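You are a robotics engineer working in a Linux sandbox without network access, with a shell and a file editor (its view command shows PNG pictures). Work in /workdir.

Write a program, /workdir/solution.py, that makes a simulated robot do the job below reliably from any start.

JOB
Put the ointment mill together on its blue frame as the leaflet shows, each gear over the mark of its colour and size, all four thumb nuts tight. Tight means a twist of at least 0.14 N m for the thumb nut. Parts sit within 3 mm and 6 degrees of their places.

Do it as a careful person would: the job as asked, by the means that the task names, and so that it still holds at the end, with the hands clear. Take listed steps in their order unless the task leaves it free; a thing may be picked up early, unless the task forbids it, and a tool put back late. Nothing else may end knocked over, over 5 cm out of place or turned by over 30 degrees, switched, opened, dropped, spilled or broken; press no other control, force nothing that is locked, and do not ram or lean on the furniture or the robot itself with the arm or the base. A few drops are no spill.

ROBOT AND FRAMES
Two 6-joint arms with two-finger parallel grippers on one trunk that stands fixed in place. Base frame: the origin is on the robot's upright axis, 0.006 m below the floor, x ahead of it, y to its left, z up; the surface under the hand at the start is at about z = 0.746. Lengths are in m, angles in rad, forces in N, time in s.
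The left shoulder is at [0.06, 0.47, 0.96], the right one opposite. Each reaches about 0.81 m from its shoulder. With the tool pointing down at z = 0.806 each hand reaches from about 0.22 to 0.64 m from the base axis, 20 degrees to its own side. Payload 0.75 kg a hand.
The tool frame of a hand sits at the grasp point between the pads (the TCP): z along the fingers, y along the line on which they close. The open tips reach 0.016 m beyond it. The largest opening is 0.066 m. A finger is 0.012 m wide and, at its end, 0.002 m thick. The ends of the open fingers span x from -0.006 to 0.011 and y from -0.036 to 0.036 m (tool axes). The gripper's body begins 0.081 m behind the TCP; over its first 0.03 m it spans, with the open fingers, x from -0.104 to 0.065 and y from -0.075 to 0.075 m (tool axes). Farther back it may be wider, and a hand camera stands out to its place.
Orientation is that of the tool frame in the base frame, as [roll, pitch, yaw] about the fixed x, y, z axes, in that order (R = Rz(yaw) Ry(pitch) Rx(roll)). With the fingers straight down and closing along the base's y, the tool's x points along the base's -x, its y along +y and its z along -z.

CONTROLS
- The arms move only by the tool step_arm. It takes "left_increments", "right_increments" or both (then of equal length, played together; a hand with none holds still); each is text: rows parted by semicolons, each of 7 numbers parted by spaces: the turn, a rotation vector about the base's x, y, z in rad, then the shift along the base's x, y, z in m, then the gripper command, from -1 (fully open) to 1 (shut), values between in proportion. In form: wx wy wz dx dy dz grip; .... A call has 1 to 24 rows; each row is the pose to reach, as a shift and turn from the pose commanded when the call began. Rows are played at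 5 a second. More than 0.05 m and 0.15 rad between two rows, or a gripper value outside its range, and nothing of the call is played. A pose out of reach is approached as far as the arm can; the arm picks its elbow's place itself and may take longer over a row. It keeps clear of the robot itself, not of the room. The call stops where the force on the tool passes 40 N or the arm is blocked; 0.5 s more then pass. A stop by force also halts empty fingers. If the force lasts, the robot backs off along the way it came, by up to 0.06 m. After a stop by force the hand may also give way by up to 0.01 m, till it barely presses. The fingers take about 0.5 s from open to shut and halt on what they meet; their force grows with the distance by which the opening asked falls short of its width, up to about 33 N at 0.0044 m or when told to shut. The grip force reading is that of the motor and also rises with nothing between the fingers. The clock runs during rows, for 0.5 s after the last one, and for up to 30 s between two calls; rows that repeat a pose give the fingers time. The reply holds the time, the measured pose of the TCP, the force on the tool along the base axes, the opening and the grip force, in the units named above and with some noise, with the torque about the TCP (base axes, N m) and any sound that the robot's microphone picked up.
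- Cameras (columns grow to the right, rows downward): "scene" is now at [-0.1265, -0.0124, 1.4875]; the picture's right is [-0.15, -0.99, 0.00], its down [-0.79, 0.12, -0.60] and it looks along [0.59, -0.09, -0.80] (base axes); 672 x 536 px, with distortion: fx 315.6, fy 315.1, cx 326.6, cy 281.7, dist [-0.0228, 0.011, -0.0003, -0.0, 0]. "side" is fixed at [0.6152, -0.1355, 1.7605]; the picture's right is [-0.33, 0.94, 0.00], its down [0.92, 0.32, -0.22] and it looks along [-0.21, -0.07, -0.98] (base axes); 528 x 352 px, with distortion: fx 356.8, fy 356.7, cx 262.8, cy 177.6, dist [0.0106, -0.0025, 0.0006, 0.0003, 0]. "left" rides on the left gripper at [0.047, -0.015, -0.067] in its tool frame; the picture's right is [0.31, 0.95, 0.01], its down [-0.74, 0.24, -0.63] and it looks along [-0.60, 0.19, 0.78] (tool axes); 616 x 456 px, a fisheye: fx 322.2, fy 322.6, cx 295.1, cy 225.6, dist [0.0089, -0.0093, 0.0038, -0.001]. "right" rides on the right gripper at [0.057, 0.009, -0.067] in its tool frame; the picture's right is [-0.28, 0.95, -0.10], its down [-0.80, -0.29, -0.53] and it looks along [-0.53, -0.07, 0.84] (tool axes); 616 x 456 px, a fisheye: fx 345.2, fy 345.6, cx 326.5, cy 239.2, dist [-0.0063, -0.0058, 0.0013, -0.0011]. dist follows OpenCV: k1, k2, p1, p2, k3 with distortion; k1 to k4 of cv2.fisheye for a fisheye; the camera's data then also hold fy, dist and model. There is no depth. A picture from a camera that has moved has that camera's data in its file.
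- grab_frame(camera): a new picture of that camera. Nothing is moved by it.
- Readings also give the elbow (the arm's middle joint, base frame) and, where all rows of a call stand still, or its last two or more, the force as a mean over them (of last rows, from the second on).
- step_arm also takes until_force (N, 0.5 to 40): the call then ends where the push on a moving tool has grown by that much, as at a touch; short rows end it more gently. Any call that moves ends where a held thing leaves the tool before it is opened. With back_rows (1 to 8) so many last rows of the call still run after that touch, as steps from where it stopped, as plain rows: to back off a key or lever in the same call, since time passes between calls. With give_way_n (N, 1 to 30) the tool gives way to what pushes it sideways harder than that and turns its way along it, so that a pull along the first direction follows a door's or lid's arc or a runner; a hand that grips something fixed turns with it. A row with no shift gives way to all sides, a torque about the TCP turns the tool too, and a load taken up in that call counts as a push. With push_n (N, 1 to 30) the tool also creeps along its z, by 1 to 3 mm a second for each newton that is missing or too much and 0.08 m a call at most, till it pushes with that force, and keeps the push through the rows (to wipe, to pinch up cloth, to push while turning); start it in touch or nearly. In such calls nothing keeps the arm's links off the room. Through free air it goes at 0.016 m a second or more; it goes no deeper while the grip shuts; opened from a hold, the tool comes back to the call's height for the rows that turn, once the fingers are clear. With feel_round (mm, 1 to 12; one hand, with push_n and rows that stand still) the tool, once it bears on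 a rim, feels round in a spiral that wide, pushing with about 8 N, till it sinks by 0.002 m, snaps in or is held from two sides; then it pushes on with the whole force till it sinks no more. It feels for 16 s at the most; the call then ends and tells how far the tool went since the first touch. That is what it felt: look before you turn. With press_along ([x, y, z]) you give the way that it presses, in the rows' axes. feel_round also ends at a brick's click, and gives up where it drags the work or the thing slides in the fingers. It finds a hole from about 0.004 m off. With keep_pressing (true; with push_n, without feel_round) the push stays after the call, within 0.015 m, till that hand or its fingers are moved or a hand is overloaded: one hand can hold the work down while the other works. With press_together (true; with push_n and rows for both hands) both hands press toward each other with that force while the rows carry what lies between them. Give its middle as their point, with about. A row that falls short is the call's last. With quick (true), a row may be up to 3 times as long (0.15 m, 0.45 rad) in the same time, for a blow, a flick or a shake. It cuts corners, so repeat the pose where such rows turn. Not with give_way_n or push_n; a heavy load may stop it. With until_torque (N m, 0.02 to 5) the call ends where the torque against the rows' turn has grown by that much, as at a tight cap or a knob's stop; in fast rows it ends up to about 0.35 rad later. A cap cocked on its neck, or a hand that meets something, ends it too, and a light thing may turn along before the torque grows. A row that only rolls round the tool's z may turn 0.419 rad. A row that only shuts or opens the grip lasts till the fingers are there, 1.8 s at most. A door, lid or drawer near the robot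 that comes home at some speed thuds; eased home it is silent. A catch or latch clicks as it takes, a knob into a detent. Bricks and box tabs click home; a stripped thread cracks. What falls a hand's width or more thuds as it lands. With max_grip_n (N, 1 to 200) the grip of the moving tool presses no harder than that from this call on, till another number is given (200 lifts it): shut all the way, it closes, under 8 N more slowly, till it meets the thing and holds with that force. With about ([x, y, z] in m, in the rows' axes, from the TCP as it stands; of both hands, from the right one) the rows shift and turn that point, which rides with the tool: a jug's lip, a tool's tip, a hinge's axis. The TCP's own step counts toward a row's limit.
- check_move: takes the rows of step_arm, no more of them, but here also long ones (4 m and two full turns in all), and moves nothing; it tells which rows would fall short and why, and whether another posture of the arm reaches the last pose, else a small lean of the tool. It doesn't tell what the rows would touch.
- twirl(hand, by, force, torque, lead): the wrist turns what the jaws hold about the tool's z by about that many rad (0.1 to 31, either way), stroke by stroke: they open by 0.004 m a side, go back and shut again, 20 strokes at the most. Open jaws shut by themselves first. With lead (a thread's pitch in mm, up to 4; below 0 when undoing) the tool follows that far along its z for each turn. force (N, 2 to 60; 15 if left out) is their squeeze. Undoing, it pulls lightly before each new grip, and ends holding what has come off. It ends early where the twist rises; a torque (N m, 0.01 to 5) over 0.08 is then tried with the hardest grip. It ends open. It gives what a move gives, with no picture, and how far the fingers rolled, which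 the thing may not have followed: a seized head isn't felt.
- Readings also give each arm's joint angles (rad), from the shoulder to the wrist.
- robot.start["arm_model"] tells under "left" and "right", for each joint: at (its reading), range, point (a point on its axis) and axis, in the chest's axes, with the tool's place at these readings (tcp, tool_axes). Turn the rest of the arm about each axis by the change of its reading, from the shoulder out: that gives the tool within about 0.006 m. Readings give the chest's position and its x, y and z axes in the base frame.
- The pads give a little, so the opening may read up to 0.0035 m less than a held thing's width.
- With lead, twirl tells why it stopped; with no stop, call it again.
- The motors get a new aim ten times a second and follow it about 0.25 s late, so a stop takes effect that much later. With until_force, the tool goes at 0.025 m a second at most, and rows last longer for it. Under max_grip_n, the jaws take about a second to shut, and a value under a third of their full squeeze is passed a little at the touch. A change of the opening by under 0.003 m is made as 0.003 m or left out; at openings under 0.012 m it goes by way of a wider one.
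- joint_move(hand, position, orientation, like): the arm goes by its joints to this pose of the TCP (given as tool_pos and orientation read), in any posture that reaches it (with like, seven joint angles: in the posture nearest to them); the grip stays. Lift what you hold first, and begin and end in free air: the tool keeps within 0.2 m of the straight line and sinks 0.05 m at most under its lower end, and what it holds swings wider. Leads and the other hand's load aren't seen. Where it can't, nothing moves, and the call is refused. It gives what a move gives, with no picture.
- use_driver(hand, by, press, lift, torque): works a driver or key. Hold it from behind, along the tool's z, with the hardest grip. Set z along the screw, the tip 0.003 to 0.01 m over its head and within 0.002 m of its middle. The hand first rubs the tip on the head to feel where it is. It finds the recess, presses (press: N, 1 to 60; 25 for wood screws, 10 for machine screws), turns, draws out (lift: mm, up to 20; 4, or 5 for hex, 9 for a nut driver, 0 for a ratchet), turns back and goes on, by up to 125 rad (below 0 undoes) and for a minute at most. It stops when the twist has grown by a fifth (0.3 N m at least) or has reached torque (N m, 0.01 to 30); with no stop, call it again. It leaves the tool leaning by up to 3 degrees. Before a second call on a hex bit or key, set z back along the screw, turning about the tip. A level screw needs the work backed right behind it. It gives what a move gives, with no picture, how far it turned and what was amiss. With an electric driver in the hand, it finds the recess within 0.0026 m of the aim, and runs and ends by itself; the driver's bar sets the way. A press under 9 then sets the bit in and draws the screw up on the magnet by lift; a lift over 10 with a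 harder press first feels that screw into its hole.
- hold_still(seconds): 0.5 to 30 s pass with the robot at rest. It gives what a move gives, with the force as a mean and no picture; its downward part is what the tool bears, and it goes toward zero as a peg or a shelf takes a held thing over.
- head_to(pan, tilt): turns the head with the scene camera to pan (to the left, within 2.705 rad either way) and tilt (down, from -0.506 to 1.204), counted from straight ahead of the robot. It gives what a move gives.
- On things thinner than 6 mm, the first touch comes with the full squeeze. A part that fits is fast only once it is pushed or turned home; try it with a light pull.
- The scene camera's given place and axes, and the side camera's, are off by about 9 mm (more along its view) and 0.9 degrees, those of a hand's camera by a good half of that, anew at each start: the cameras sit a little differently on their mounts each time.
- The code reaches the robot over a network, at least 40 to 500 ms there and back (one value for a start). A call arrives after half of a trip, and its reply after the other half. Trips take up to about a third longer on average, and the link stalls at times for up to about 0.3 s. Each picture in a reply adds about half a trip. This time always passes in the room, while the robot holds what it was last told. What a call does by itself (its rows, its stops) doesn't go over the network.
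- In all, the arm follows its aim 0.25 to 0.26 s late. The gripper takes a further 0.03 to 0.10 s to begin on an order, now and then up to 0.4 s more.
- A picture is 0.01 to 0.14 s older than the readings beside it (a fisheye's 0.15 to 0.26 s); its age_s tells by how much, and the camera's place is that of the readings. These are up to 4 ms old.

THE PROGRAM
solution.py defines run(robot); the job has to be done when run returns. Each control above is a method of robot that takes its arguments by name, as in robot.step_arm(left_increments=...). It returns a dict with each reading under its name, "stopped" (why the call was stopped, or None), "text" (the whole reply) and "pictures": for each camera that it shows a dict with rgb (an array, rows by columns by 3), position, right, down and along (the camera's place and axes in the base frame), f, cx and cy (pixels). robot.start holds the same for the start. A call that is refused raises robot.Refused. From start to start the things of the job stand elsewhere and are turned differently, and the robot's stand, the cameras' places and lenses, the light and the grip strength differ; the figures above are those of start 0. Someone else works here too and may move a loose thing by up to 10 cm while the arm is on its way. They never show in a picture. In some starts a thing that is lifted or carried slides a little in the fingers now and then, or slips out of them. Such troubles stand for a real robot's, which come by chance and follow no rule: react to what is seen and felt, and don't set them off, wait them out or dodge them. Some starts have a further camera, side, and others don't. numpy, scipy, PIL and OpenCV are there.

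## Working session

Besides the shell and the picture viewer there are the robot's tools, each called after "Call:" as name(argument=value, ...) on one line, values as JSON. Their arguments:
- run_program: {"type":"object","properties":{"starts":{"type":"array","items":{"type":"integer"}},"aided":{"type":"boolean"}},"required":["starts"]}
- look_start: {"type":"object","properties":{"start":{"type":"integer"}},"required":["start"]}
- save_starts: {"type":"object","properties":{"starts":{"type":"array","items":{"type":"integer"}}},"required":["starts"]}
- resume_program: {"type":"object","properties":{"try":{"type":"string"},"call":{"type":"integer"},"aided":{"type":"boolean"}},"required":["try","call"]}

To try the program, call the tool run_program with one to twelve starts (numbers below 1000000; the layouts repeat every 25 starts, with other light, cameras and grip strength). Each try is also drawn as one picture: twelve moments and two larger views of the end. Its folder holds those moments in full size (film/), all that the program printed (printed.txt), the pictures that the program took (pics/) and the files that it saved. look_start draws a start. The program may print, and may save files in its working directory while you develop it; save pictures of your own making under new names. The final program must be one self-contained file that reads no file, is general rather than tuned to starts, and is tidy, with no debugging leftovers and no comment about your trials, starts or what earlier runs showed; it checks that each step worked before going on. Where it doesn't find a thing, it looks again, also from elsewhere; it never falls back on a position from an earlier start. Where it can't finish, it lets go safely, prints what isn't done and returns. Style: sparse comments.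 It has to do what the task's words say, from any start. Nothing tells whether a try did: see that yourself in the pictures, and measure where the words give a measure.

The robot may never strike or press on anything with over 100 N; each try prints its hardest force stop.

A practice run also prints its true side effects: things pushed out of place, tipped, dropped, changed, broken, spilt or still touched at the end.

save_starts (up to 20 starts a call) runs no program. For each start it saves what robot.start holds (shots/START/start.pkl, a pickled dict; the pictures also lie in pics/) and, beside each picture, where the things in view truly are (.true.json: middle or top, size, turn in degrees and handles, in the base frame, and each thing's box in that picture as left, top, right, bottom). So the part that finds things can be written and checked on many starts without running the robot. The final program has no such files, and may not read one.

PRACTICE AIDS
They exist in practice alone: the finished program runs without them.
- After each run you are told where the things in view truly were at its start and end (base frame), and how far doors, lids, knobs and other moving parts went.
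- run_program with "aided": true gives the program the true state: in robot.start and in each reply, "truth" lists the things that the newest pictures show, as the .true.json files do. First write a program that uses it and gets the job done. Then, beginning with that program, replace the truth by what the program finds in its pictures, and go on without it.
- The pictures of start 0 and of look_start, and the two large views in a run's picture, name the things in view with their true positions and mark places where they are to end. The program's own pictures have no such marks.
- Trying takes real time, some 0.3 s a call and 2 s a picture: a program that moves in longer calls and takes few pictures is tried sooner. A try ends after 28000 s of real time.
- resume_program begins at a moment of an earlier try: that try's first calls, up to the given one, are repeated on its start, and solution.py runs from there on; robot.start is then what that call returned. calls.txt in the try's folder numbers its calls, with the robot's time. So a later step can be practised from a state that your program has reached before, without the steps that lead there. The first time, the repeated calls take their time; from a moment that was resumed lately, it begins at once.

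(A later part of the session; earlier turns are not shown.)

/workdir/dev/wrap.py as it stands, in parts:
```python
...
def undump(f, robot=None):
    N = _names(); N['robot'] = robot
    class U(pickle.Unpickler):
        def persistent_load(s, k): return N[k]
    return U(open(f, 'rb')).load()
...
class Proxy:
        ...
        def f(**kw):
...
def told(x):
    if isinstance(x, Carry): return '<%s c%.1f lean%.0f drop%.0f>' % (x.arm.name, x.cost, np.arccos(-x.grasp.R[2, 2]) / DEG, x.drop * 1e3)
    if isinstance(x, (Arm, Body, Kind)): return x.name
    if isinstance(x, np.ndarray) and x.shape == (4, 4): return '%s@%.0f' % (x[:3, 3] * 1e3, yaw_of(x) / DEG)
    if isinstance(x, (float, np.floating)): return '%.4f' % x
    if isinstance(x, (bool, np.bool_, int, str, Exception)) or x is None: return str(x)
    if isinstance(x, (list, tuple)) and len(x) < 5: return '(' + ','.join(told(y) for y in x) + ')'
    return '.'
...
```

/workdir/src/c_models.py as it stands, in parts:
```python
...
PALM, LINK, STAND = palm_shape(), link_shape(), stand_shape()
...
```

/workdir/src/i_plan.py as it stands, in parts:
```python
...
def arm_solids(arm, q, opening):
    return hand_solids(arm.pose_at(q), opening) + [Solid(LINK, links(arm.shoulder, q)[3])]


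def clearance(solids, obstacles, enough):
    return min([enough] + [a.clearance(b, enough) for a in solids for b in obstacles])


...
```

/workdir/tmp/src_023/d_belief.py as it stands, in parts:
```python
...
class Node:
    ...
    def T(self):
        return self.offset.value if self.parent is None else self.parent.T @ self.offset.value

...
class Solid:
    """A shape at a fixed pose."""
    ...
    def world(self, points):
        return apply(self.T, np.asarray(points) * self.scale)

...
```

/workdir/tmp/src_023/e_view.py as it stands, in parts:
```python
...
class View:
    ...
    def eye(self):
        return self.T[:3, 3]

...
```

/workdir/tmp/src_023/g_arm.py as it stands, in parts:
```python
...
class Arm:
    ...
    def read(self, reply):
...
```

```bash
cd /workdir; cat src/g_arm.py; cat dev/s3.py; cat dev/fake.py
```

```text
# ---------------------------------------------------------------- the arms

UPPER_ARM, FOREARM, WRIST = 0.3059, 0.3, 0.2
JOINTS = ((EZ, 0), (EY, UPPER_ARM), (EY, FOREARM), (EZ, 0), (EY, WRIST), (EZ, 0))
LOWEST = np.array([-2.0, -0.9, 0.16, -2.2, 0.1, -2.95])
HIGHEST = np.array([2.0, 1.405, 2.6, 2.2, 2.14, 2.95])
STIFFNESS, DRAG = 220, 7.5
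DOWN = np.diag([-1.0, 1.0, -1.0])
WIDEST = 0.066
PLAY = np.array([2, 13, 4, 2, 1.5, 2]) / 1000
RISING, RISING_LOADED = np.array([[0, -33, -12, 0, 0, 0], [0, -1.3, -0.8, 0, 0, 0]]) / 1000
SCATTER = np.array([1, 2, 4.5, 2.2, 3.5, 2.5]) / 1000
CARE = np.array([1, 1, 0.5, 0.04, 0.04, 0.06])
JOINT_SETS = np.array(list(itertools.product((0, 1), repeat=6)))


def links(shoulder, q):
    """The pose at the end of each link."""
    poses = [pose(shoulder)]
    for (axis, length), angle in zip(JOINTS, q):
        R = rot(axis * angle)
        poses.append(poses[-1] @ pose(R[:, 2] * length, R))
    return poses


def joints_for(shoulder, T, least_bend=0.0):
    """The joint angles for a pose, or for the nearest one at that height where the arm is too short."""
    wrist = T[:3, 3] - WRIST * T[:3, 2] - shoulder
    longest = UPPER_ARM ** 2 + FOREARM ** 2 + 2 * UPPER_ARM * FOREARM * np.cos(least_bend)
    wrist[:2] = capped(wrist[:2], np.sqrt(max(longest - wrist[2] ** 2, 1e-4)))
    elbow = np.arccos(np.clip((wrist @ wrist - UPPER_ARM ** 2 - FOREARM ** 2) / (2 * UPPER_ARM * FOREARM), -1, 1))
    azimuth = np.arctan2(wrist[1], wrist[0])
    lift = np.arctan2(np.hypot(*wrist[:2]), wrist[2])
    lift -= np.arctan2(FOREARM * np.sin(elbow), UPPER_ARM + FOREARM * np.cos(elbow))
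    M = (rot(EZ * azimuth) @ rot(EY * (lift + elbow))).T @ T[:3, :3]
    return np.array([azimuth, lift, elbow, np.arctan2(M[1, 2], M[0, 2]), np.arccos(np.clip(M[2, 2], -1, 1)),
                     np.arctan2(M[2, 1], -M[2, 0])])


def flipped(q):
    """The other posture of the wrist for the same pose."""
    return np.r_[q[:3], wrap(q[3] + np.pi), -q[4], wrap(q[5] + np.pi)]


class Posture:
    """Where the tool truly is at given joint readings, by the arm's estimated errors."""

    SPREAD = np.r_[[0.012] * 3, [0.04] * 3, [0.008] * 2, [0.005] * 2, [4 * MM] * 3, [0.002] * 2]

    def __init__(self, arm, q):
        self.arm, self.q = arm, q

    @staticmethod
    def bending(q):
        """How the joints' zero errors and their sag under gravity enter the angles."""
        load = np.zeros((6, 4))
        level, upright = np.sin(q[1] + q[2]), np.cos(q[1] + q[2])
        load[1, 0] = 0.6 * np.sin(q[1]) + 0.4 * level - 0.8
        load[2, 1] = level - 0.9
        load[3, 2] = level * np.sin(q[3]) * np.sin(q[4])
        load[4, 3] = level * np.cos(q[3]) * np.cos(q[4]) + upright * np.sin(q[4])
        return np.c_[np.eye(6), load]

    def links(self):
        return links(self.arm.shoulder, self.q + self.bending(self.q) @ self.arm.errors.value[:10])

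    @property
    def T(self):
        return self.arm.footing() @ self.links()[-1]

    def joint_twists(self):
        return np.array([twist_matrix(T)[:, 3:] @ axis for T, (axis, _) in zip(self.links(), JOINTS)]).T

    def twists(self):
        footing = twist_matrix(pose(self.arm.shoulder))[:, :5]
        return [(self.arm.errors, np.c_[self.joint_twists() @ self.bending(self.q), footing])]

    def slack(self):
        """How far the hand may still be from that, in its own axes."""
        joints = np.linalg.solve(twist_matrix(self.T), self.joint_twists()) * np.repeat([0.001, 0.002], 3)
        return np.c_[joints, np.diag(np.repeat([0.2 * MM, 0.0005], 3))]


class Arm:
    """One arm: its readings, its estimated errors and its moves."""

    def __init__(self, rig, name):
        self.rig, self.name = rig, name
        self.side = 1 if name == "left" else -1
        self.shoulder = np.array([0.06, 0.47 * self.side, 0.96])
        self.parking = pose((0.33, 0.45 * self.side, 1.06), DOWN)
        self.errors = Numbers(np.zeros(len(Posture.SPREAD)))
        self.hand, self.q = Node(None, np.eye(4)), np.zeros(6)
        self.grip, self.width, self.load, self.other, self.view = WIDEST, 0.0, None, None, None
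        self.read(rig.robot.start)
        self.aim, self.adrift, self.bias, self.taken_up = self.q, True, np.zeros(6), np.zeros(6)
        self.mount = Offset(inv(self.hand.T) @ camera_pose(rig.picture(name, rig.robot.start)))
        rig.belief.start(self.errors, Posture.SPREAD)
        rig.belief.start(self.mount, [4 * MM] * 3 + [0.4 * DEG] * 3)

    def read(self, reply):
        def value(key):
            return np.array(reply[f"{self.name}_{key}"], float)

        R = Rotation.from_euler("xyz", value("orientation")).as_matrix()
        q = joints_for(self.shoulder, pose(value("tool_pos"), R))
        self.opening, self.angles = float(value("opening")), value("joint angles")
        self.force, self.twist = value("wrist_force"), value("ft_torque")[2]
        q = flipped(q) if self.angles[5] < 0 else q
        if norm(q - self.q) > 1e-4:
            keep, self.q = np.exp(-2 * norm(q - self.q)), q
            self.hand.parent = Posture(self, q)
            slack = self.hand.parent.slack() * (2 if self.load else 1)
            self.hand.offset = self.rig.belief.pass_on(self.hand.offset, keep, slack)

    def bodies(self):
        """The fingers, the palm and the forearm as they stand now."""
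        hand = Node(self.hand.parent, self.hand.offset)
        return [*(Body("finger", FINGERS[side], hand, pose(EY * side * self.opening / 2)) for side in (-1, 1)),
                Body("palm", PALM, hand, np.eye(4)), Body("forearm", LINK, None, links(self.shoulder, self.q)[3])]

    def footing(self):
        errors = self.errors.value
        return shifted(turned(np.eye(4), np.r_[errors[13:], 0], self.shoulder), errors[10:13])

    def pose_at(self, q):
        return Posture(self, q).T @ self.hand.offset.value

    @property
    def aimed(self):
        return self.pose_at(self.aim)

    def solve(self, T, bend=LOWEST[2]):
        errors = self.errors.value[:10]
        true = joints_for(self.shoulder, inv(self.footing()) @ T @ inv(self.hand.offset.value), bend + errors[2])
        return true - Posture.bending(true - Posture.bending(true) @ errors) @ errors

    def give(self, T):
        """How far a newton moves the hand up or down at this pose."""
        return norm(T[:2, 3] - self.shoulder[:2]) ** 2 / STIFFNESS

    def sag(self, T):
        """How far the rising hand trails its aim."""
        return (DRAG + (self.load.kind.weight if self.load else 0)) * self.give(T) + 2 * MM

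    @staticmethod
    def room(q):
        """How far the joints are from their limits."""
        return min((q - LOWEST).min(), (HIGHEST - q).min())

    def rows(self, postures):
        """The text for step_arm that leads through these joint postures."""
        start, turn, rows = links(self.shoulder, self.aim)[-1], np.zeros(3), []
        for q in postures:
            step = gap(links(self.shoulder, q)[-1], start)
            turn = min(step[3:], step[3:] - 2 * np.pi * unit(step[3:]), key=lambda vector: norm(vector - turn))
            rows.append(" ".join(f"{x:.5f}" for x in np.r_[turn, step[:3], 1 - 2 * self.grip / WIDEST]))
        return ";".join(rows)

    def moved(self, postures, stopped):
        """Each joint trails its aim by a bias, and by as much of its play as the move has taken up."""
        for q in postures:
            self.aim, self.taken_up = q, np.clip(self.taken_up + q - self.aim, -PLAY, PLAY)
        if stopped:
            self.aim, self.adrift = self.q, True
        else:
            self.bias = self.aim - self.q - self.taken_up

    def follow(self, waypoints, pace=0.04):
        """Goes through the postures at `pace` metres a row; false where the move was stopped."""
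        postures, shares = [self.aim], np.linspace(0, 1, 13)
        for q in np.clip(waypoints, LOWEST - 0.02, HIGHEST + 0.02):
            way = postures[-1] + shares[:, None] * (q - postures[-1])
            poses = [links(self.shoulder, between)[-1] for between in way]
            steps = np.array([gap(B, A) for A, B in zip(poses, poses[1:])])
            # A nearly straight elbow has to go slowly, or its friction reads as a blow.
            elbow = abs(np.diff(way[:, 1:3], axis=0)).sum(1) / (4 * pace * np.maximum(way[1:, 2], 0.55) ** 3)
            rows = np.max([norm(steps[:, :3]) / pace, norm(steps[:, 3:]) / 0.135, elbow + 1e-9], 0).cumsum()
            chosen = np.interp(np.linspace(0, rows[-1], int(rows[-1]) + 2)[1:], np.r_[0, rows], shares)
            postures += [way[0] + share * (q - way[0]) for share in chosen]
        return all(self.rig.play({self: postures[i:i + 24]}) for i in range(1, len(postures), 24))

    def roll(self, angle):
        """Turns the last joint alone, to this angle."""
        angles = np.linspace(self.aim[5], angle, int(abs(angle - self.aim[5]) / 0.405) + 2)[1:]
        if not self.rig.play({self: [np.r_[self.aim[:5], a] for a in angles]}):
            raise Trouble(f"the {self.name} hand was stopped while it turned")

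    def anchor(self):
        """At first, and after a stop, the commanded pose is known only roughly; a move by the joints sets it anew."""
        T, before = links(self.shoulder, self.aim)[-1], self.q
        with contextlib.suppress(Trouble):
            self.rig.call("joint_move", hand=self.name, position=T[:3, 3].tolist(), like=self.angles.tolist(),
                          orientation=Rotation.from_matrix(T[:3, :3]).as_euler("xyz").tolist())
            self.adrift, self.taken_up = False, np.clip(self.taken_up + 3 * (self.q - before), -PLAY, PLAY)
            self.moved([], False)

    def way(self, shift, turn=(0, 0, 0), about=None, pace=0.012):
        """Postures that move the aim along a straight line."""
        start = self.aimed
        end = shifted(turned(start, turn, start[:3, 3] if about is None else about), shift)
        return [self.solve(T) for T in line(start, end, pace)]

    def glide(self, shift, pace=0.01):
        return self.follow(self.way(shift, pace=pace))

    def rise(self, shift):
        """A straight move upward, aimed ahead by as much as the rising joints trail."""
        trail = RISING + RISING_LOADED * (self.load.kind.weight if self.load else 0)
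        return self.follow([self.solve(T) + trail for T in line(self.hand.T, shifted(self.hand.T, shift), 0.009)], 0.012)

    def steer(self, step, about):
        """A small move. Each joint that turns adds scatter, so only those turn that are worth it."""
        slopes = CARE[:, None] * np.linalg.solve(twist_matrix(pose(about)), self.hand.parent.joint_twists())
        wanted = slopes @ (self.solve(shifted(turned(self.hand.T, step[3:], about), step[:3])) - self.q)
        changes = np.linalg.pinv(slopes * JOINT_SETS[:, None]) @ wanted * JOINT_SETS
        costs = norm(changes @ slopes.T - wanted) ** 2 + JOINT_SETS @ (0.55 * SCATTER * norm(slopes.T)) ** 2
        change = changes[np.argmin(costs + 1e-4 * norm(changes) ** 2)]
        goal, bias, taken_up = self.q + change, self.bias, np.sign(change) * PLAY
        free = self.follow([self.q + bias + 0.7 * taken_up, goal + bias + taken_up], 0.02)
        if free:
            self.bias, self.taken_up = bias + 0.4 * (goal - self.q), taken_up
        return free

    def settle(self, rider, target, within, tries=7):
        """Steers a pose that rides on the hand to the target."""
        bias = self.bias
        for _ in range(tries):
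            error = gap(target, rider.T)
            if (norm(error[:2]) < within and abs(error[2]) < within + 0.9 * MM
                    and norm(error[3:5]) < within / 0.06 + 0.012 and abs(error[5]) < within / 0.06):
                return True
            if not self.steer(error, rider.T[:3, 3]) or abs(self.bias - bias)[[0, 1, 2, 4]].max() > 0.04:
                self.bias = bias
                raise Trouble(f"the {self.name} hand can't get to its place")
        return False

    def ease(self):
        """In free air the aim can lie no farther from the readings than friction allows."""
        step = gap(self.aimed, self.hand.T)
        if norm(step[:2]) > 0.02 or not -0.01 < step[2] < self.sag(self.hand.T) + 0.016 or norm(step[3:]) > 0.09:
            self.aim, self.adrift = self.solve(shifted(self.hand.T, EZ * 6 * MM)), True
            return False
        return True

    def relax(self):
        self.steer(np.zeros(6), self.hand.T[:3, 3])

        self.grip = opening
        self.rig.play({self: [self.aim] * 2})

    @property
    def holding(self):
        return self.grip == 0 and max(self.width - 8 * MM, 0.25 * self.width) < self.opening < self.width + 5 * MM


class Rig:
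    """The robot's controls and cameras."""

    def __init__(self, robot, belief):
        self.robot, self.belief, self.head, self.still = robot, belief, None, True
        self.arms, self.stand = [Arm(self, name) for name in HANDS], Body("stand", STAND, None, np.eye(4))
        self.arms[0].other, self.arms[1].other = self.arms[::-1]

    def call(self, control, **arguments):
        try:
            reply = getattr(self.robot, control)(**arguments)
        except self.robot.Refused as refusal:
            raise Trouble(f"{control} was refused: {refusal}") from refusal
        self.still = control == "hold_still"
        for arm in self.arms:
            arm.read(reply)
        return reply

    def play(self, moves):
        """One call of step_arm through some postures for each arm; false where it was stopped."""
        stopped = self.call("step_arm", **{f"{arm.name}_increments": arm.rows(way) for arm, way in moves.items()})["stopped"]
        for arm, way in moves.items():
            arm.moved(way, stopped)
        return not stopped

    def picture(self, camera, reply=None):
        if reply is None or camera not in reply["pictures"]:
            if not self.still:
                self.call("hold_still", seconds=0.5)
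            reply = self.robot.grab_frame(camera=camera)
        return reply["pictures"][camera]

    def look(self, arm):
        picture = self.picture(arm.name)
        fingers = arm.bodies()[:2]
        arm.view = View(picture, Node(fingers[0].parent, arm.mount), fingers + arm.other.bodies() + [self.stand])
        return arm.view

    def turn_head(self, pan, tilt):
        self.call("head_to", pan=pan, tilt=tilt)
        self.head = None

    def overview(self):
        picture = self.picture("scene")
        self.head = self.head or Node(None, camera_pose(picture))
        return View(picture, self.head, [body for arm in self.arms for body in arm.bodies()] + [self.stand])


def toss(job, part, rng):
    """dev only: pick a part and let it fall, as a slip would"""
    carry = job.plan.best_carry(part, [job.world.seat_pose([s for k, s in STEPS if k is part.kind][0])])
    if not carry: return False
    arm = carry.arm; job.pick(part, carry)
    way = arm.way(np.r_[rng.normal(0, .008, 2), rng.uniform(.03, .075)], np.r_[rng.normal(0, .16, 2), 0], pace=0.02)
    arm.follow(way, 0.025); arm.set_grip(min(WIDEST, arm.width + 0.008))
    part.hang(job.world.table, part.T); arm.load = None; job.back_off(arm)
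    return True
def scenario(robot):
    job = Assembly(robot); w = job.world; rng = np.random.default_rng(D.start)
    job.survey(); job.persist(job.bring_rollers); job.persist(job.bring_frame)
    for kind in (CHUTE, HOPPER, POT, NUT, BAR, GUARD, NUT, BAR, ROLLERS[D.start % 3]):
        try:
            part = min(w.loose(kind), key=lambda p: p.T[0, 3])
            if not toss(job, part, rng): continue
            w.forget(part); views = job.look_over(*part.T[:2, 3], 4)
            for a in job.arms: job.park(a)
            views.append(job.rig.overview())
            dump((job, part, views), 'st/%04d_fell.pkl' % D.n); L('FELL', part.name, true_of(part))
        except Trouble as e:
            L('skipped', e)
            for a in job.arms: job.let_go(a)
# offline dry run of the planning with true poses and an ideal robot (no pictures)
exec(open('/workdir/dev/env.py').read())
KN={'mill frame':FRAME,'drive roller':DRIVE,'feed roller':FEED,'outlet roller':OUTLET,'clamp bar':BAR,'gear guard':GUARD,'hopper':HOPPER,'outlet chute':CHUTE,'catch pot':POT,'thumb nut':NUT}
class Fake:
    class Refused(Exception): pass
    def joint_move(s,hand,position,orientation,like): s.cmd[hand]=pose(position,Rotation.from_euler('xyz',orientation).as_matrix()); return s.r
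    def __init__(s,n): s.cmd={}; s.rng=np.random.default_rng(n); s.start=pickle.load(open(f'/workdir/shots/{n}/start.pkl','rb')); s.r=dict(s.start,stopped=None,text='',left_wrist_force=[0,0,0],right_wrist_force=[0,0,0])
    def step_arm(s,**k):
        D.n+=1
        for h in HANDS:
            if h+'_increments' in k:
                R=np.array([r.split() for r in k[h+'_increments'].split(';')],float); r=R[-1]; D.t+=.2*len(R)+.7
                d=np.diff(np.vstack([np.zeros(7),R]),axis=0); assert norm(d[:,3:6]).max()<.05 and len(R)<=24 and abs(r[6])<=1
                sh=np.array([.06,.47*(1 if h=='left' else -1),.96]); T=pose(s.r[h+'_tool_pos'],Rotation.from_euler('xyz',s.r[h+'_orientation']).as_matrix()); q=joints_for(sh,T); C=s.cmd.get(h,T)
                for row,dd in zip(R,d):
                    if abs(dd[:6]).max()<1e-7: continue
                    s.cmd[h]=nudged(C,np.roll(row[:6],3)); u=joints_for(sh,nudged(s.cmd[h],s.rng.normal(size=6)*np.repeat([.55e-3,2.5e-3],3)),.1)-q-np.array([.7,-20,-10,0,0,.7])*1e-3
                    b=np.array([1.8,14,3,1.5,1,1.5])*1e-3; q=q+np.where(abs(u)>b+np.array([1,2,5,2.5,4,3])*1e-3,u-np.sign(u)*b,0)
                T=links(sh,q)[-1]; s.r[h+'_tool_pos']=T[:3,3]; s.r[h+'_orientation']=Rotation.from_matrix(T[:3,:3]).as_euler('xyz')
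                s.r[h+'_opening']=.033*(1-r[6]) if r[6]<1 else s.r[h+'_opening']-.01*(getattr(s,'g',0)<1); s.g=r[6]
        return s.r
    def hold_still(s,**k): return s.r
    head_to=hold_still
def fake(n,dx=0,dy=0):
    robot=Fake(n); D.job=job=Assembly(robot); w=job.world; T=things(n); f=[o for o in T if o['name']=='mill frame'][0]; D.n=D.t=0
    w.scale.value=np.array([sum(f['size'])/.576*.994]); w.table.offset.value=pose((.45,0,f['foot_top_z'][0]))
    for o in T:
        if o['name'] in KN:
            k=KN[o['name']]; P=shifted(truthT(o,w.size),(dx,dy,0))
            if k not in ROLLERS: P[2,3]=w.height
            if k is FRAME: w.frame=Part(k,w,P)
            else: w.parts.append(Part(k,w,P))
    pic=robot.start['pictures']; w.bound(View(pic['scene'],Node(None,shifted(camera_pose(pic['scene']),(dx,dy,0)))))
    for a in job.arms: a.view=View(pic[a.name],Node(a.hand,a.mount))
    job.rig.look=lambda a:a.view; job.sight=lambda *a:None; job.follow_mill=job.follow_load=lambda *a:True; Arm.holding=True; w.track=lambda *a:1
    def sink(arm,target,floor,e=0): arm.settle(arm.load,shifted(target,EZ*max(floor,0)),MM); return max(floor,0)
    job.screw_down=lambda *a:None
    job.sink=sink
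    for a in job.arms: job.park(a)
    return job
if __name__=='__main__':
    for n in eval(sys.argv[1]):
        if len(sys.argv)<3: D.out=open('/workdir/tmp/fake%d.txt'%n,'w')
        t=time.time(); job=fake(n); bad=[]
        try:
            print(n,[len(job.plan.tour(a,job.world.frame.T[:3,3]+EZ*.04,6)) for a in job.arms],end=' '); tr,bl=job.plan.frame_track(); print(told(tr[-1]),[b.name for b in bl],end=' ')
            job.bring_rollers(); job.bring_frame(); print(told(job.world.frame.T),gap(job.world.cradle.T,job.world.cradle_home)[:2]*1e3,end=" ")
            for k,seat in STEPS:
                try: job.complete(k,seat)
                except Trouble as e:
                    bad.append(str(e)); p=job.world.occupant(seat) or job.world.loose(k)[0]; p.hang(job.world.frame,job.world.seat_pose(seat)); p.seat=seat
                    for a in job.arms: a.load=None
            job.inspect(); job.withdraw()
        except Trouble as e: bad.append(str(e))
        print(bad,'sim',round(D.t),'cpu',round(time.time()-t),flush=True)
```

```bash
cd /workdir; cat dev/env.py dev/wrap.py dev/mk.sh dev/s1.py; head -c 900 runs/024_start16/moves.txt; cat src/e_view.py | head -160
```

```text
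import os; os.environ['OMP_NUM_THREADS']=os.environ['OPENBLAS_NUM_THREADS']='1'
exec(open('/workdir/dev/off.py').read()); exec(compile(open('/workdir/dev/wrap.py').read(),'/workdir/dev/wrap.py','exec'))
def ld(pat):
    r=undump(sorted(glob.glob('/workdir/runs/'+pat))[0]); D.job=r[0] if isinstance(r,tuple) else r; return r

# ======== development wrapper: logging, overlays, checkpoints
import pickle, time, os, re, io, traceback, functools
np.set_printoptions(precision=1, suppress=True, linewidth=220)
_G = globals()
class D:
    n = 0; t = 0.0; depth = 0; truth = {}; job = None; out = None; pending = []; live = False; shares = []
def _names():
    N = {k: v for k, v in _G.items() if isinstance(v, (Shape, Kind)) or (isinstance(v, type) and v.__module__ == Shape.__module__)}
    N.update({k + '.shape': v.shape for k, v in list(N.items()) if isinstance(v, Kind)}); N.update({'F%d' % k: v for k, v in FINGERS.items()})
    return N
def dump(obj, f):
    ids = {id(v): k for k, v in _names().items()}
    class P(pickle.Pickler):
        def persistent_id(s, o): return 'robot' if isinstance(o, Proxy) else ids.get(id(o))
    with open(f, 'wb') as h: P(h).dump(obj)
def undump(f, robot=None):
    N = _names(); N['robot'] = robot
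    class U(pickle.Unpickler):
        def persistent_load(s, k): return N[k]
    return U(open(f, 'rb')).load()
_vi = View.__init__
def _vinit(s, picture, camera, blockers=()):
    _vi(s, picture, camera, blockers); s.meta = {k: v for k, v in picture.items() if k != 'rgb'}
    if D.live: D.pending.append(s)
def _vset(s, d):
    _vi(s, dict(d['meta'], rgb=cv2.imread(d['meta']['file'])[:, :, ::-1]), Node(None, d['T'])); s.__dict__.update(d)
def _vcopy(s):
    v = object.__new__(View); v.__dict__.update(s.__dict__); return v
View.__init__ = _vinit; View.__setstate__ = _vset; View.__copy__ = _vcopy
View.__getstate__ = lambda s: {k: getattr(s, k) for k in ('meta', 'camera', 'blockers', 'T')}
def L(*a):
    line_ = '%4d %5.0f ' % (D.n, D.t) + ' ' * D.depth + ' '.join(('%.2f' % x if isinstance(x, float) else str(x)) for x in a)
    if D.out: D.out.write(line_ + '\n'); D.out.flush()
    else: print(line_)
class Proxy:
    def __init__(s, r): s.r = r; s.start = r.start; s.Refused = r.Refused
    def __getattr__(s, name):
        def f(**kw):
            D.n += 1; rep = getattr(s.r, name)(**kw); D.t = rep.get('time_s', D.t)
            extra = ' | '.join(l for l in rep.get('text', '').split('\n') if l and not re.match(r'(left|right|chest|head|time_s|stops so far)[_ :]', l))[:300]
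            if extra and name != 'grab_frame': L('!!', name, extra)
            if name == 'grab_frame':
                p = rep['pictures'][kw['camera']]; p['file'] = os.path.abspath('raw/%04d_%s.png' % (D.n, kw['camera']))
                cv2.imwrite(p['file'], np.ascontiguousarray(p['rgb'][:, :, ::-1])); D.truth = rep.get('truth', []); pickle.dump(D.truth, open(p['file'][:-4] + '.truth', 'wb'))
            else:
                D.calls.write('%d %s %s\n' % (D.n, name, ' '.join('%s %s F%s tz%.2f q6 %.2f o%.1f/%.0f' % (h[0], np.array(rep[h + '_tool_pos']) * 1e3, np.array(rep[h + '_wrist_force']), rep[h + '_ft_torque'][2], rep[h + '_joint angles'][6], rep[h + '_opening'] * 1e3, rep[h + '_finger_force']) for h in HANDS if h + '_increments' in kw or kw.get('hand') == h) + ' '.join(' d%s' % (np.array(v.split(';')[-1].split(), float) * 1e3) for k, v in kw.items() if 'incr' in k))); D.calls.flush()
            return rep
        return f
def draw(v, bodies, sc=1.5):
    v.refresh(); al = list(bodies) + v.blockers
    im = cv2.resize(v.rgb[:, :, ::-1], None, fx=sc, fy=sc, interpolation=cv2.INTER_CUBIC); im = (255 * (im / 255.) ** 0.75).astype(np.uint8)
    for b in list(bodies) + v.blockers[:2]:
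        col = (0, 255, 0) if any(a.load is b for a in D.job.arms) else (255, 0, 255)
        for p in v.project(v.edges(b.solid(), [o.solid() for o in al if o is not b])[0]):
            cv2.circle(im, tuple(np.rint(((p + .5) * sc - .5) * 8).astype(int).tolist()), 6, col, -1, cv2.LINE_AA, 3)
    return im[::-1, ::-1].copy() if v.fisheye else im
def flush():
    for v in D.pending:
        if D.job.world.frame: cv2.imwrite(v.meta['file'].replace('raw/', 'ov/').replace('.png', '.jpg'), draw(v, D.job.world.bodies))
    D.pending = []
def told(x):
    if isinstance(x, Carry): return '<%s c%.1f lean%.0f drop%.0f>' % (x.arm.name, x.cost, np.arccos(-x.grasp.R[2, 2]) / DEG, x.drop * 1e3)
    if isinstance(x, (Arm, Body, Kind)): return x.name
    if isinstance(x, np.ndarray) and x.shape == (4, 4): return '%s@%.0f' % (x[:3, 3] * 1e3, yaw_of(x) / DEG)
    if isinstance(x, (float, np.floating)): return '%.4f' % x
    if isinstance(x, (bool, np.bool_, int, str, Exception)) or x is None: return str(x)
    if isinstance(x, (list, tuple)) and len(x) < 5: return '(' + ','.join(told(y) for y in x) + ')'
    return '.'
def trace(cls, name, enter=True, after=None, save=False, ov=False):
    if not hasattr(cls, name): return
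    f = getattr(cls, name)
    @functools.wraps(f)
    def g(s, *a, **k):
        if enter: L(name, *[told(x) for x in a])
        if save and D.live: dump((D.job, a, k), 'st/%04d_%s.pkl' % (D.n, name))
        ctx = after(s, *a, **k) if after else None
        if ctx: next(ctx)
        D.depth += 1; t = time.process_time()
        try: r = f(s, *a, **k)
        except Trouble as e:
            if not hasattr(e, 'told'): L('TROUBLE', name, e); e.told = 1
            raise
        finally:
            D.depth -= 1
            if ov and D.live: flush()
        if ctx: L('=' + name, *ctx.send(r))
        if time.process_time() - t > 6 and cls in (Planner, World): L('slow', name, time.process_time() - t)
        return r
    setattr(cls, name, g)
def mmdeg(e): return np.r_[e[:3] * 1e3, e[3:] / DEG]
def true_of(part):
    C = [o for o in D.truth if o['name'].endswith(part.name)]
    if not C: return ''
    m = part.solid().middle; o = min(C, key=lambda o: norm(m - o['centre'])); return 'vs truth %s yaw %.0f/%.0f tilt %.0f/%s' % ((m - o['centre']) * 1e3, yaw_of(part.T) / DEG, o['yaw'], tilt_of(part.T) / DEG, o['tilt'])
def a_settle(s, rider, target, *a, **k):
    n = D.n; r = yield; yield r, D.n - n, mmdeg(gap(rider.T, target)), 'b', np.rint(s.bias * 1e3).astype(int), 'q3 %.2f' % s.q[2]
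def a_track(s, part, views, *a, **k):
    T = inv(views[0].camera.T) @ part.T; D.shares = []; r = yield; C = views[0].camera.T
    yield part.name, float(r), D.shares, 'moved', mmdeg(gap(part.T, C @ T)), true_of(part)
def a_mill(s, views, *a, **k):
    F = s.world.frame; T = [inv(v.camera.T) @ F.T @ pose((0, .03, .08)) for v in views]; D.shares = []; r = yield
    yield r, D.shares, *[mmdeg(gap(F.T @ pose((0, .03, .08)), v.camera.T @ t)) for v, t in zip(views, T)], true_of(F)
_sink = Handler.sink
def _sink2(arm, target, *a):
    n = D.n; r = _sink(arm, target, *a); L('=sink', D.n - n, mmdeg(gap(arm.load.T, target)), 'Fz', arm.force[2]); return r
Handler.sink = staticmethod(_sink2)
def a_ret(s, *a, **k):
    r = yield; yield [told(x) for x in a[:1]] + [told(r)]
def a_travel(s, arm, goal):
    r = yield; yield arm.name, told(goal), mmdeg(gap(arm.hand.T, goal))
def a_grip(s, opening):
    r = yield; yield s.name, opening * 1e3, s.opening * 1e3
def a_find(s, kind, *a, **k):
    r = yield; yield [kind.name] + [true_of(p) or told(p.T) for p in r]
_fit, _ps = fit, paint_share
def fit(*a, **k):
    r = _fit(*a, **k); D.shares.append('%.2f/%d' % r); return r
def paint_share(*a, **k):
    r = _ps(*a, **k); D.shares.append('p%.2f' % r); return r
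_mf = Handler.misfit
def _misfit(part, target):
    r = _mf(part, target); L('misfit', part.name, float(r), mmdeg(gap(inv(target) @ part.T, np.eye(4)))); return r
Handler.misfit = staticmethod(_misfit)
trace(Arm, 'settle', False, a_settle); trace(Arm, 'set_grip', False, a_grip); trace(World, 'track', False, a_track, save=True); trace(World, 'find', False, a_find, save=True)
trace(Worker, 'follow_mill', False, a_mill, save=True); trace(Worker, 'travel', False, a_travel)
trace(Worker, 'calibrate', save=True); trace(Worker, 'follow_load', False, ov=True)
for n_ in ('best_carry', 'ferry', 'relay', 'vantage', 'frame_track'): trace(Planner, n_, False, a_ret, save=True)
for n_ in 'survey search_table reach_for pick insert screw_down regain regain_frame let_go withdraw release set_down fit_in slide put_aside bring_rollers return_cradle bring_frame install recover tighten shift_cradle relocate inspect'.split(): trace(Assembly, n_, ov=True)
trace(Assembly, 'sight', False, ov=True)
def checkpoint(job, tag):
    job.rig.call('hold_still', seconds=0.5); dump(job, 'ck_%04d_%s.pkl' % (D.n, tag)); L('CHECKPOINT', tag)
_run = _G.get('run')
_ai, _ap = Assembly.__init__, Assembly.persist
def _ainit(s, robot): D.job = s; _ai(s, robot)
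def _persist(s, step, *a, **k):
    n = D.n; r = _ap(s, step, *a, **k)
    if D.live and D.n > n: dump(s, 'ck_%04d_%s.pkl' % (D.n, step.__name__ + (str(STEPS.index(a)) if a else '')))
    return r
Assembly.__init__, Assembly.persist = _ainit, _persist
def run(robot):
    for d in ('raw', 'ov', 'st'): os.makedirs(d, exist_ok=True)
    D.out, D.calls, D.live = open('log.txt', 'w'), open('moves.txt', 'w'), True; D.truth = robot.start.get('truth', [])
    D.start = int(re.findall(r'start(\d+)', os.getcwd())[-1]); t0 = time.time()
    try: scenario(Proxy(robot))
    except Exception: s = traceback.format_exc(); L(s); print(s[-90:])
    try: flush(); dump(D.job, 'end.pkl')
    except Exception: pass
    print('calls', D.n, 'wall', round(time.time() - t0), 'cpu', round(time.process_time()), 'MB', __import__('resource').getrusage(0).ru_maxrss // 1024)
def resume(robot, pat):
    import glob
    f = sorted(glob.glob('/workdir/runs/' + pat))[0]; D.job = job = undump(f, robot); D.n = int(re.findall(r'ck_(\d+)', f)[0]); return job
#!/bin/sh
cd /workdir; cat src/*.py dev/wrap.py dev/$1.py > solution.py; python3 -m pyflakes solution.py 2>/dev/null | head; python3 -m py_compile solution.py
def scenario(robot):
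    _run(robot)
1 step_arm l [ 330.3  447.6 1068.7] F[ 8.5 -0.5  5.5] tz-0.01 q6 0.07 o66.1/0 d[  -15.6    -7.      3.6    50.7   377.     10.1 -1000. ]
2 joint_move l [ 330.4  450.1 1062.5] F[ 3.8 -1.   5.9] tz-0.01 q6 0.07 o66.1/0
3 step_arm r [ 331.5 -449.9 1066.2] F[8.  0.7 4.4] tz0.01 q6 0.07 o66.1/0 d[   12.6   -11.     -3.7    23.6  -274.1   -27.8 -1000. ]
4 joint_move r [ 330.3 -450.7 1060.4] F[3.7 0.1 1.8] tz-0.02 q6 0.07 o66.1/0
5 head_to 
6 hold_still 
8 step_arm l [ 405.6    1.8 1002.5] F[-7.2 10.9 -2.2] tz0.02 q6 0.18 o66.1/0 d[ -164.4  -397.   -773.6    79.5  -449.5   -51.6 -1000. ]
9 hold_still 
11 step_arm l [404.1  41.6 956.1] F[  8.1 -11.4  -1.6] tz0.17 q6 -0.53 o66.1/0 d[  243.8  -644.8  -836.4    -4.8    40.5   -39.2 -1000. ]
12 hold_still 
14 step_arm l [384.5  45.4 939.9] F[  8.9 -10.   -2. ] tz-0.20 q6 0.40 o66.1/0 d[ -882.4  1150.   1240.4   -18.1     4.3   -17.4 -1000. ]
15 hold# ---------------------------------------------------------------- pictures

BINS = 8
# For each paint, the range of hue, saturation and brightness against the room's white.
COLOURS = (((178, 0.12, 0), (238, 1, 9)), ((36, 0.38, 0.3), (62, 1, 9)), ((-20, 0.35, 0), (20, 1, 9)),
           ((95, 0.25, 0), (160, 1, 9)), ((20, 0.33, 0), (52, 1, 9)), ((-60, 0, 0), (300, 0.22, 0.6)),
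           ((-60, 0, 0.6), (300, 0.2, 9)), ((-60, 0, 0), (300, 0.22, 9)))


def camera_pose(picture):
    u, _, vt = np.linalg.svd(np.array([picture["right"], picture["down"], picture["along"]]).T)
    return pose(picture["position"], u @ vt)


def bin_of(normals):
    return np.rint(np.arctan2(normals[..., 1], normals[..., 0]) * BINS / np.pi).astype(int) % BINS


class View:
    """A picture with its lens, its camera and the parts of the robot that block it."""

    def __init__(self, picture, camera, blockers=()):
        self.camera, self.blockers, self.T = camera, list(blockers), camera.T
        self.rgb = np.ascontiguousarray(picture["rgb"], dtype=np.uint8)
        self.size = np.array(self.rgb.shape[1::-1])
        self.focal = np.array([picture["f"], picture.get("fy", picture["f"])])
        self.centre = np.array([picture["cx"], picture["cy"]])
        self.fisheye = picture.get("model") == "fisheye"
        self.dist = np.r_[picture.get("dist", ()), np.zeros(5)]
        self.image = cv2.GaussianBlur(np.sqrt(self.rgb.astype(np.float32) + 12) * 20, (0, 0), 0.6)
        self.free = np.zeros(self.rgb.shape[:2], np.uint8)
        self.free[3:-3, 3:-3] = 1
        if self.fisheye:
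            rows, columns = np.indices(self.free.shape)
            self.free[np.hypot(columns - self.size[0] / 2, rows - self.size[1] / 2) > 0.44 * norm(self.size)] = 0
        self.distances, self.paints = self._edge_distances(), self._paints()

    def _paints(self):
        smooth = cv2.GaussianBlur(self.rgb.astype(np.float32), (0, 0), 1) + 1
        pixels = smooth[::4, ::4].reshape(-1, 3)
        pixels = pixels[pixels.max(1) >= 0.7 * np.percentile(pixels.max(1), 90)]
        paleness = pixels.min(1) / pixels.max(1)
        hsv = cv2.cvtColor(smooth / np.median(pixels[paleness >= min(0.75, np.median(paleness))], 0), cv2.COLOR_RGB2HSV)
        hsv[..., 0] = (hsv[..., 0] + 60) % 360 - 60
        return np.array([cv2.inRange(hsv, np.array(low, float), np.array(high, float)) > 0 for low, high in COLOURS])

    def _edge_distances(self):
        """For each direction, how many pixels it is to the nearest edge that runs that way."""
        smooth = cv2.GaussianBlur(self.image, (0, 0), 0.6)
        dx, dy = cv2.Sobel(smooth, cv2.CV_32F, 1, 0), cv2.Sobel(smooth, cv2.CV_32F, 0, 1)
        channel = np.hypot(dx, dy).argmax(2)[..., None]
        dx, dy = (np.take_along_axis(d, channel, 2)[..., 0] for d in (dx, dy))
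        low = max(14.0, 2.5 * np.percentile(np.hypot(dx, dy), 30))
        edges = cv2.Canny((4 * dx).astype(np.int16), (4 * dy).astype(np.int16), 4 * low, 8 * low, L2gradient=True) > 0
        angle = np.arctan2(dy, dx)
        return np.array([cv2.distanceTransform(np.uint8(~edges | (abs(np.sin(angle - k * np.pi / BINS)) > 0.34)),
                                               cv2.DIST_L2, 3).clip(0, 200) for k in range(BINS)], np.float16)

    def uncovered(self, solids):
        rows, columns = np.mgrid[1:self.size[1]:3, 1:self.size[0]:3]
        far = self.eye + 2 * self.rays(np.c_[columns.ravel(), rows.ravel()])
        mask = cv2.resize(np.uint8(self.sees(far, solids).reshape(rows.shape)), self.size.tolist())
        return cv2.erode(mask * self.free, np.ones((3, 3), np.uint8))

    def evidence(self, solids, width):
        """For each edge direction and each paint, what a pixel says for it where the solids don't explain it."""
        near = 1 / (1 + (np.float32(self.distances) / np.float32(width)) ** 2)
        edges = [layer - cv2.blur(layer, (int(10 * width) | 1,) * 2) for layer in near]
        return np.float16(np.concatenate([edges, self.paints - np.float32(0.6)]) * self.uncovered(solids))

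    def refresh(self):
        self.T = self.camera.T
        return self

    def moved(self, T):
        """The same lens at another pose."""
        view = copy.copy(self)
        view.T = T
        return view

    @property
    def eye(self):
        return self.T[:3, 3]

    def _lens(self, points):
        x, y, z = np.moveaxis(points, -1, 0)
        k = self.dist
        if self.fisheye:
            r = np.maximum(np.hypot(x, y), 1e-9)
            angle = np.arctan2(r, z)
            a2 = np.minimum(angle * angle, 2)
            gain = angle * (1 + a2 * (k[0] + a2 * (k[1] + a2 * (k[2] + a2 * k[3])))) / r
            return np.stack([x * gain, y * gain], -1)
        x, y = x / np.maximum(z, 1e-3), y / np.maximum(z, 1e-3)
        r2 = np.minimum(x * x + y * y, 3)
        gain = 1 + r2 * (k[0] + r2 * (k[1] + r2 * k[4])) + 2 * k[2] * y + 2 * k[3] * x
        return np.stack([x * gain + k[3] * r2, y * gain + k[2] * r2], -1)

    def project(self, points):
        return self._lens((points - self.eye) @ self.T[:3, :3]) * self.focal + self.centre

    def rays(self, pixels):
        wanted = (np.asarray(pixels, float) - self.centre) / self.focal
        guess = wanted.copy()
        for _ in range(5):
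            r = np.maximum(norm(guess), 1e-9)[..., None]
            ray = np.concatenate([guess, r / np.tan(r) if self.fisheye else np.ones_like(r)], -1)
            guess = guess + wanted - self._lens(ray)
        return unit(ray) @ self.T[:3, :3].T

    def cell(self, pixels):
        index = np.clip(np.rint(pixels), 0, self.size - 1).astype(np.intp)
        return index[..., 1], index[..., 0]

    def shows(self, pixels):
        return self.free[self.cell(pixels)] > 0

    def sees(self, points, solids):
        keep = self.shows(self.project(points))
        for solid in solids:
            if keep.any():
                keep[keep] = ~solid.hides(self.eye, points[keep] + 2 * MM * unit(self.eye - points[keep]), 0.3 * MM)
        return keep

    def edges(self, solid, others=(), framed=True):
        """The visible edge points of a solid: places, normals in the picture and weights."""
        points, tangents, weights = solid.shape.outline(solid.local(self.eye))
        points, tangents = solid.world(points), tangents @ solid.T[:3, :3].T
        spread = norm(np.cross(unit(points - self.eye), tangents))
        keep = (spread > 0.2) & (self.sees(points, others) if framed else True)
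        points, tangents = points[keep], tangents[keep]
        along = unit(self.project(points + 1e-4 * tangents) - self.project(points))
        return points, along[:, ::-1] * [-1, 1], (weights * np.minimum(1, 1.5 * spread))[keep]

    def slopes(self, points, origin):
        """Pixels that each point moves for a shift, a turn about the base's origin and a growth from `origin`."""
        pixels = self.project(points)
        g = np.stack([self.project(points + 1e-5 * e) - pixels for e in np.eye(3)], 2) / 1e-5
        return np.concatenate([g, np.cross(points[:, None], g), g @ (points - origin)[..., None]], 2)

    def steps(self, pixels, normals, span, count=4):
        """Offsets and strengths (0 to 1) of the clearest changes of colour along each normal."""
        offsets = np.arange(-span - 1.5, span + 1.6, 0.5)
        line = pixels[:, None] + offsets[:, None] * normals[:, None]
        along = (normals[:, ::-1] * [1, -1])[:, None]
        profile = sum(cv2.remap(self.image, (line + d * along).astype(np.float32), None, cv2.INTER_CUBIC,
                                borderMode=cv2.BORDER_REPLICATE) for d in (-1.5, -0.5, 0.5, 1.5)) / 4
        change = norm(profile[:, 2:] - profile[:, :-2]) / np.sqrt(3)
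        before, here, after = change[:, :-2], change[:, 1:-1], change[:, 2:]
        nearby = cv2.dilate(change, np.ones((1, 11), np.uint8))[:, 1:-1]
        peak = (here > before) & (here >= after) & (here > 0.35 * nearby) & self.shows(line[:, 2:-2])
        place = offsets[2:-2] + 0.25 * (after - before) / np.maximum(2 * here - before - after, 1e-6)
        strength = np.where(peak, here, 0)
        best = np.argsort(-strength, 1)[:, :count]
        strength = np.take_along_axis(strength, best, 1)
        return np.where(strength > 0, np.take_along_axis(place, best, 1), 99), strength ** 2 / (strength ** 2 + 12)
```

```bash
cd /workdir; cat > tmp/t2.py <<'E'
exec(open('/workdir/dev/env.py').read())
for run in sorted(glob.glob('runs/02[1-4]_start*')):
    try: lines=open(run+'/log.txt').read().split('\n')
    except: continue
    n=[int(l.split()[0]) for l in lines if 'release pot frame' in l]
    if not n: continue
    fs=[f for f in sorted(glob.glob(run+'/st/*_track.pkl')) if int(f.split('/')[-1][:4])<=n[0]]
    if not fs: continue
    try: job=undump(fs[-1])[0]
    except Exception as e: print(run,e); continue
    for a in job.arms:
        if a.load:
            S=arm_solids(a,a.q,0.062); st=Solid(STAND,np.eye(4))
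            print(run,a.name,told(job.world.frame.T),[round(s.clearance(st,.06)*1e3) for s in S],a.hand.T[:3,2].round(2)*100,a.q*100)
E
python3 tmp/t2.py; grep -n "TROUBLE" runs/024_start20/log.txt | head -5; ls runs/024_start20/st | tail -30 | head -12
```

```text
runs/021_start13 left [309.6 -34.2 743.5]@-88 [28, 24, 13, 60] [  -1.   -2. -100.] [-123.9  102.8  100.4   -0.9  111.4 -123.4]
runs/021_start22 left [310.6 -14.1 747.6]@-91 [29, 30, 17, 60] [  -2.    1. -100.] [-123.8   98.6  108.3    3.   108.6 -116.5]
runs/021_start8 left [310.6 -28.7 743.4]@-91 [21, 23, 25, 60] [  -3.    2. -100.] [-123.2   99.7  101.4   -5.2  113.8 -124. ]
runs/022_start10 left [317.1 -96.7 747.8]@-92 [29, 1, 25, 60] [ 19.  -9. -98.] [-135.1  114.2   77.5   21.7  108.8  212.5]
runs/022_start12 left [305.5 -34.7 748.6]@-98 [14, 28, 18, 60] [  -2.    2. -100.] [-125.1   99.6  104.2    1.3  113.8 -104.7]
runs/022_start3 left [316.9 -58.9 737.6]@-94 [31, 25, 24, 60] [   3.   -2. -100.] [-126.3  110.5   88.9    5.5  114.6  194.1]
runs/022_start4 left [309.8 -11.  737.2]@-90 [18, 20, 24, 60] [   3.   -1. -100.] [-125.5   93.8  118.4   -2.    97.   190.4]
runs/022_start6 right [313.8 -95.4 740.7]@-93 [18, 15, 18, 60] [ 17.  -1. -99.] [ 123.5   69.6  167.7  -23.6   71.4 -169.2]
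runs/022_start7 right [310.3 -12.  749.1]@-90 [24, 24, 19, 60] [  -2.    2. -100.] [121.9  88.2 127.9  -1.4  96.  122.5]
runs/023_start0 left [300.1 -89.4 744.2]@-91 [5, 5, 24, 60] [ 18.  -1. -98.] [-137.   118.2   69.    22.6  126.8  174.2]
runs/023_start1 left [322.5 -90.3 739. ]@-99 [25, 17, 17, 60] [ 19.  -5. -98.] [-132.7  113.1   82.4   22.4  107.6  185. ]
runs/023_start11 left [ 306.7 -102.6  731.5]@-90 [8, 9, 14, 60] [ 18.  -2. -98.] [-135.8  123.    63.4   13.6  115.9  170.7]
runs/023_start15 left [307.4 -92.  740.9]@-90 [10, 10, 22, 60] [ 18.   1. -98.] [-135.4  122.8   61.5   16.6  126.   172.2]
runs/023_start2 left [304.7 -13.4 735.3]@-91 [18, 16, 20, 60] [   3.   -2. -100.] [-123.5   94.8  118.2   -1.7  102.5  189.4]
runs/023_start3 left [306.7 -33.4 737.8]@-93 [24, 20, 25, 60] [  -1.   -1. -100.] [-125.3  102.4  105.2    1.3  108.   195. ]
runs/023_start5 left [307.5 -11.9 748.8]@-88 [28, 25, 18, 60] [  -5.    3. -100.] [-123.    98.3  106.6   -2.4  114.8 -120.3]
runs/023_start9 left [ 307.3 -115.6  741. ]@-98 [17, 6, 15, 60] [ 20.  -5. -98.] [-135.2  124.    62.1   21.5  121.9  187. ]
runs/024_start16 right [304.9 -89.6 739.7]@-90 [8, 9, 19, 60] [ 18.   0. -98.] [ 126.7   68.5  169.6  -27.4   72.9 -174.9]
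runs/024_start17 left [306.  -42.2 740.1]@-90 [20, 19, 11, 60] [  -3.    0. -100.] [-124.5  107.    92.1   -3.6  117.9 -125. ]
runs/024_start18 left [304.5 -31.8 737.8]@-87 [15, 19, 24, 60] [   1.   -0. -100.] [-128.1  102.4  102.6    1.3  106.4  182.9]
runs/024_start19 right [302.3 -32.2 738.6]@-96 [10, 19, 10, 60] [  -2.   -2. -100.] [123.5  89.  129.3  -3.3  98.  129.5]
runs/024_start21 left [303.5 -11.2 739.4]@-90 [21, 20, 10, 60] [  -3.   -0. -100.] [-119.5   95.5  114.   -14.9  104.8 -125.5]
runs/024_start23 left [303.3   9.6 733.2]@-92 [17, 16, 20, 60] [   2.   -1. -100.] [-124.4   90.4  129.6    5.9   94.2  187.9]
393: 420   739     TROUBLE sight the pot is not where it was
419: 440   772     TROUBLE settle the left hand can't get to its place
434: 456   792     TROUBLE settle the left hand can't get to its place
451: 475   816    TROUBLE reach_for the left hand's fingers don't get to their place
466: 490   835     TROUBLE settle the left hand can't get to its place
0420_track.pkl
0430_best_carry.pkl
0430_find.pkl
0430_track.pkl
0433_track.pkl
0436_track.pkl
0440_best_carry.pkl
0445_track.pkl
0450_track.pkl
0456_best_carry.pkl
0461_track.pkl
0465_track.pkl
```

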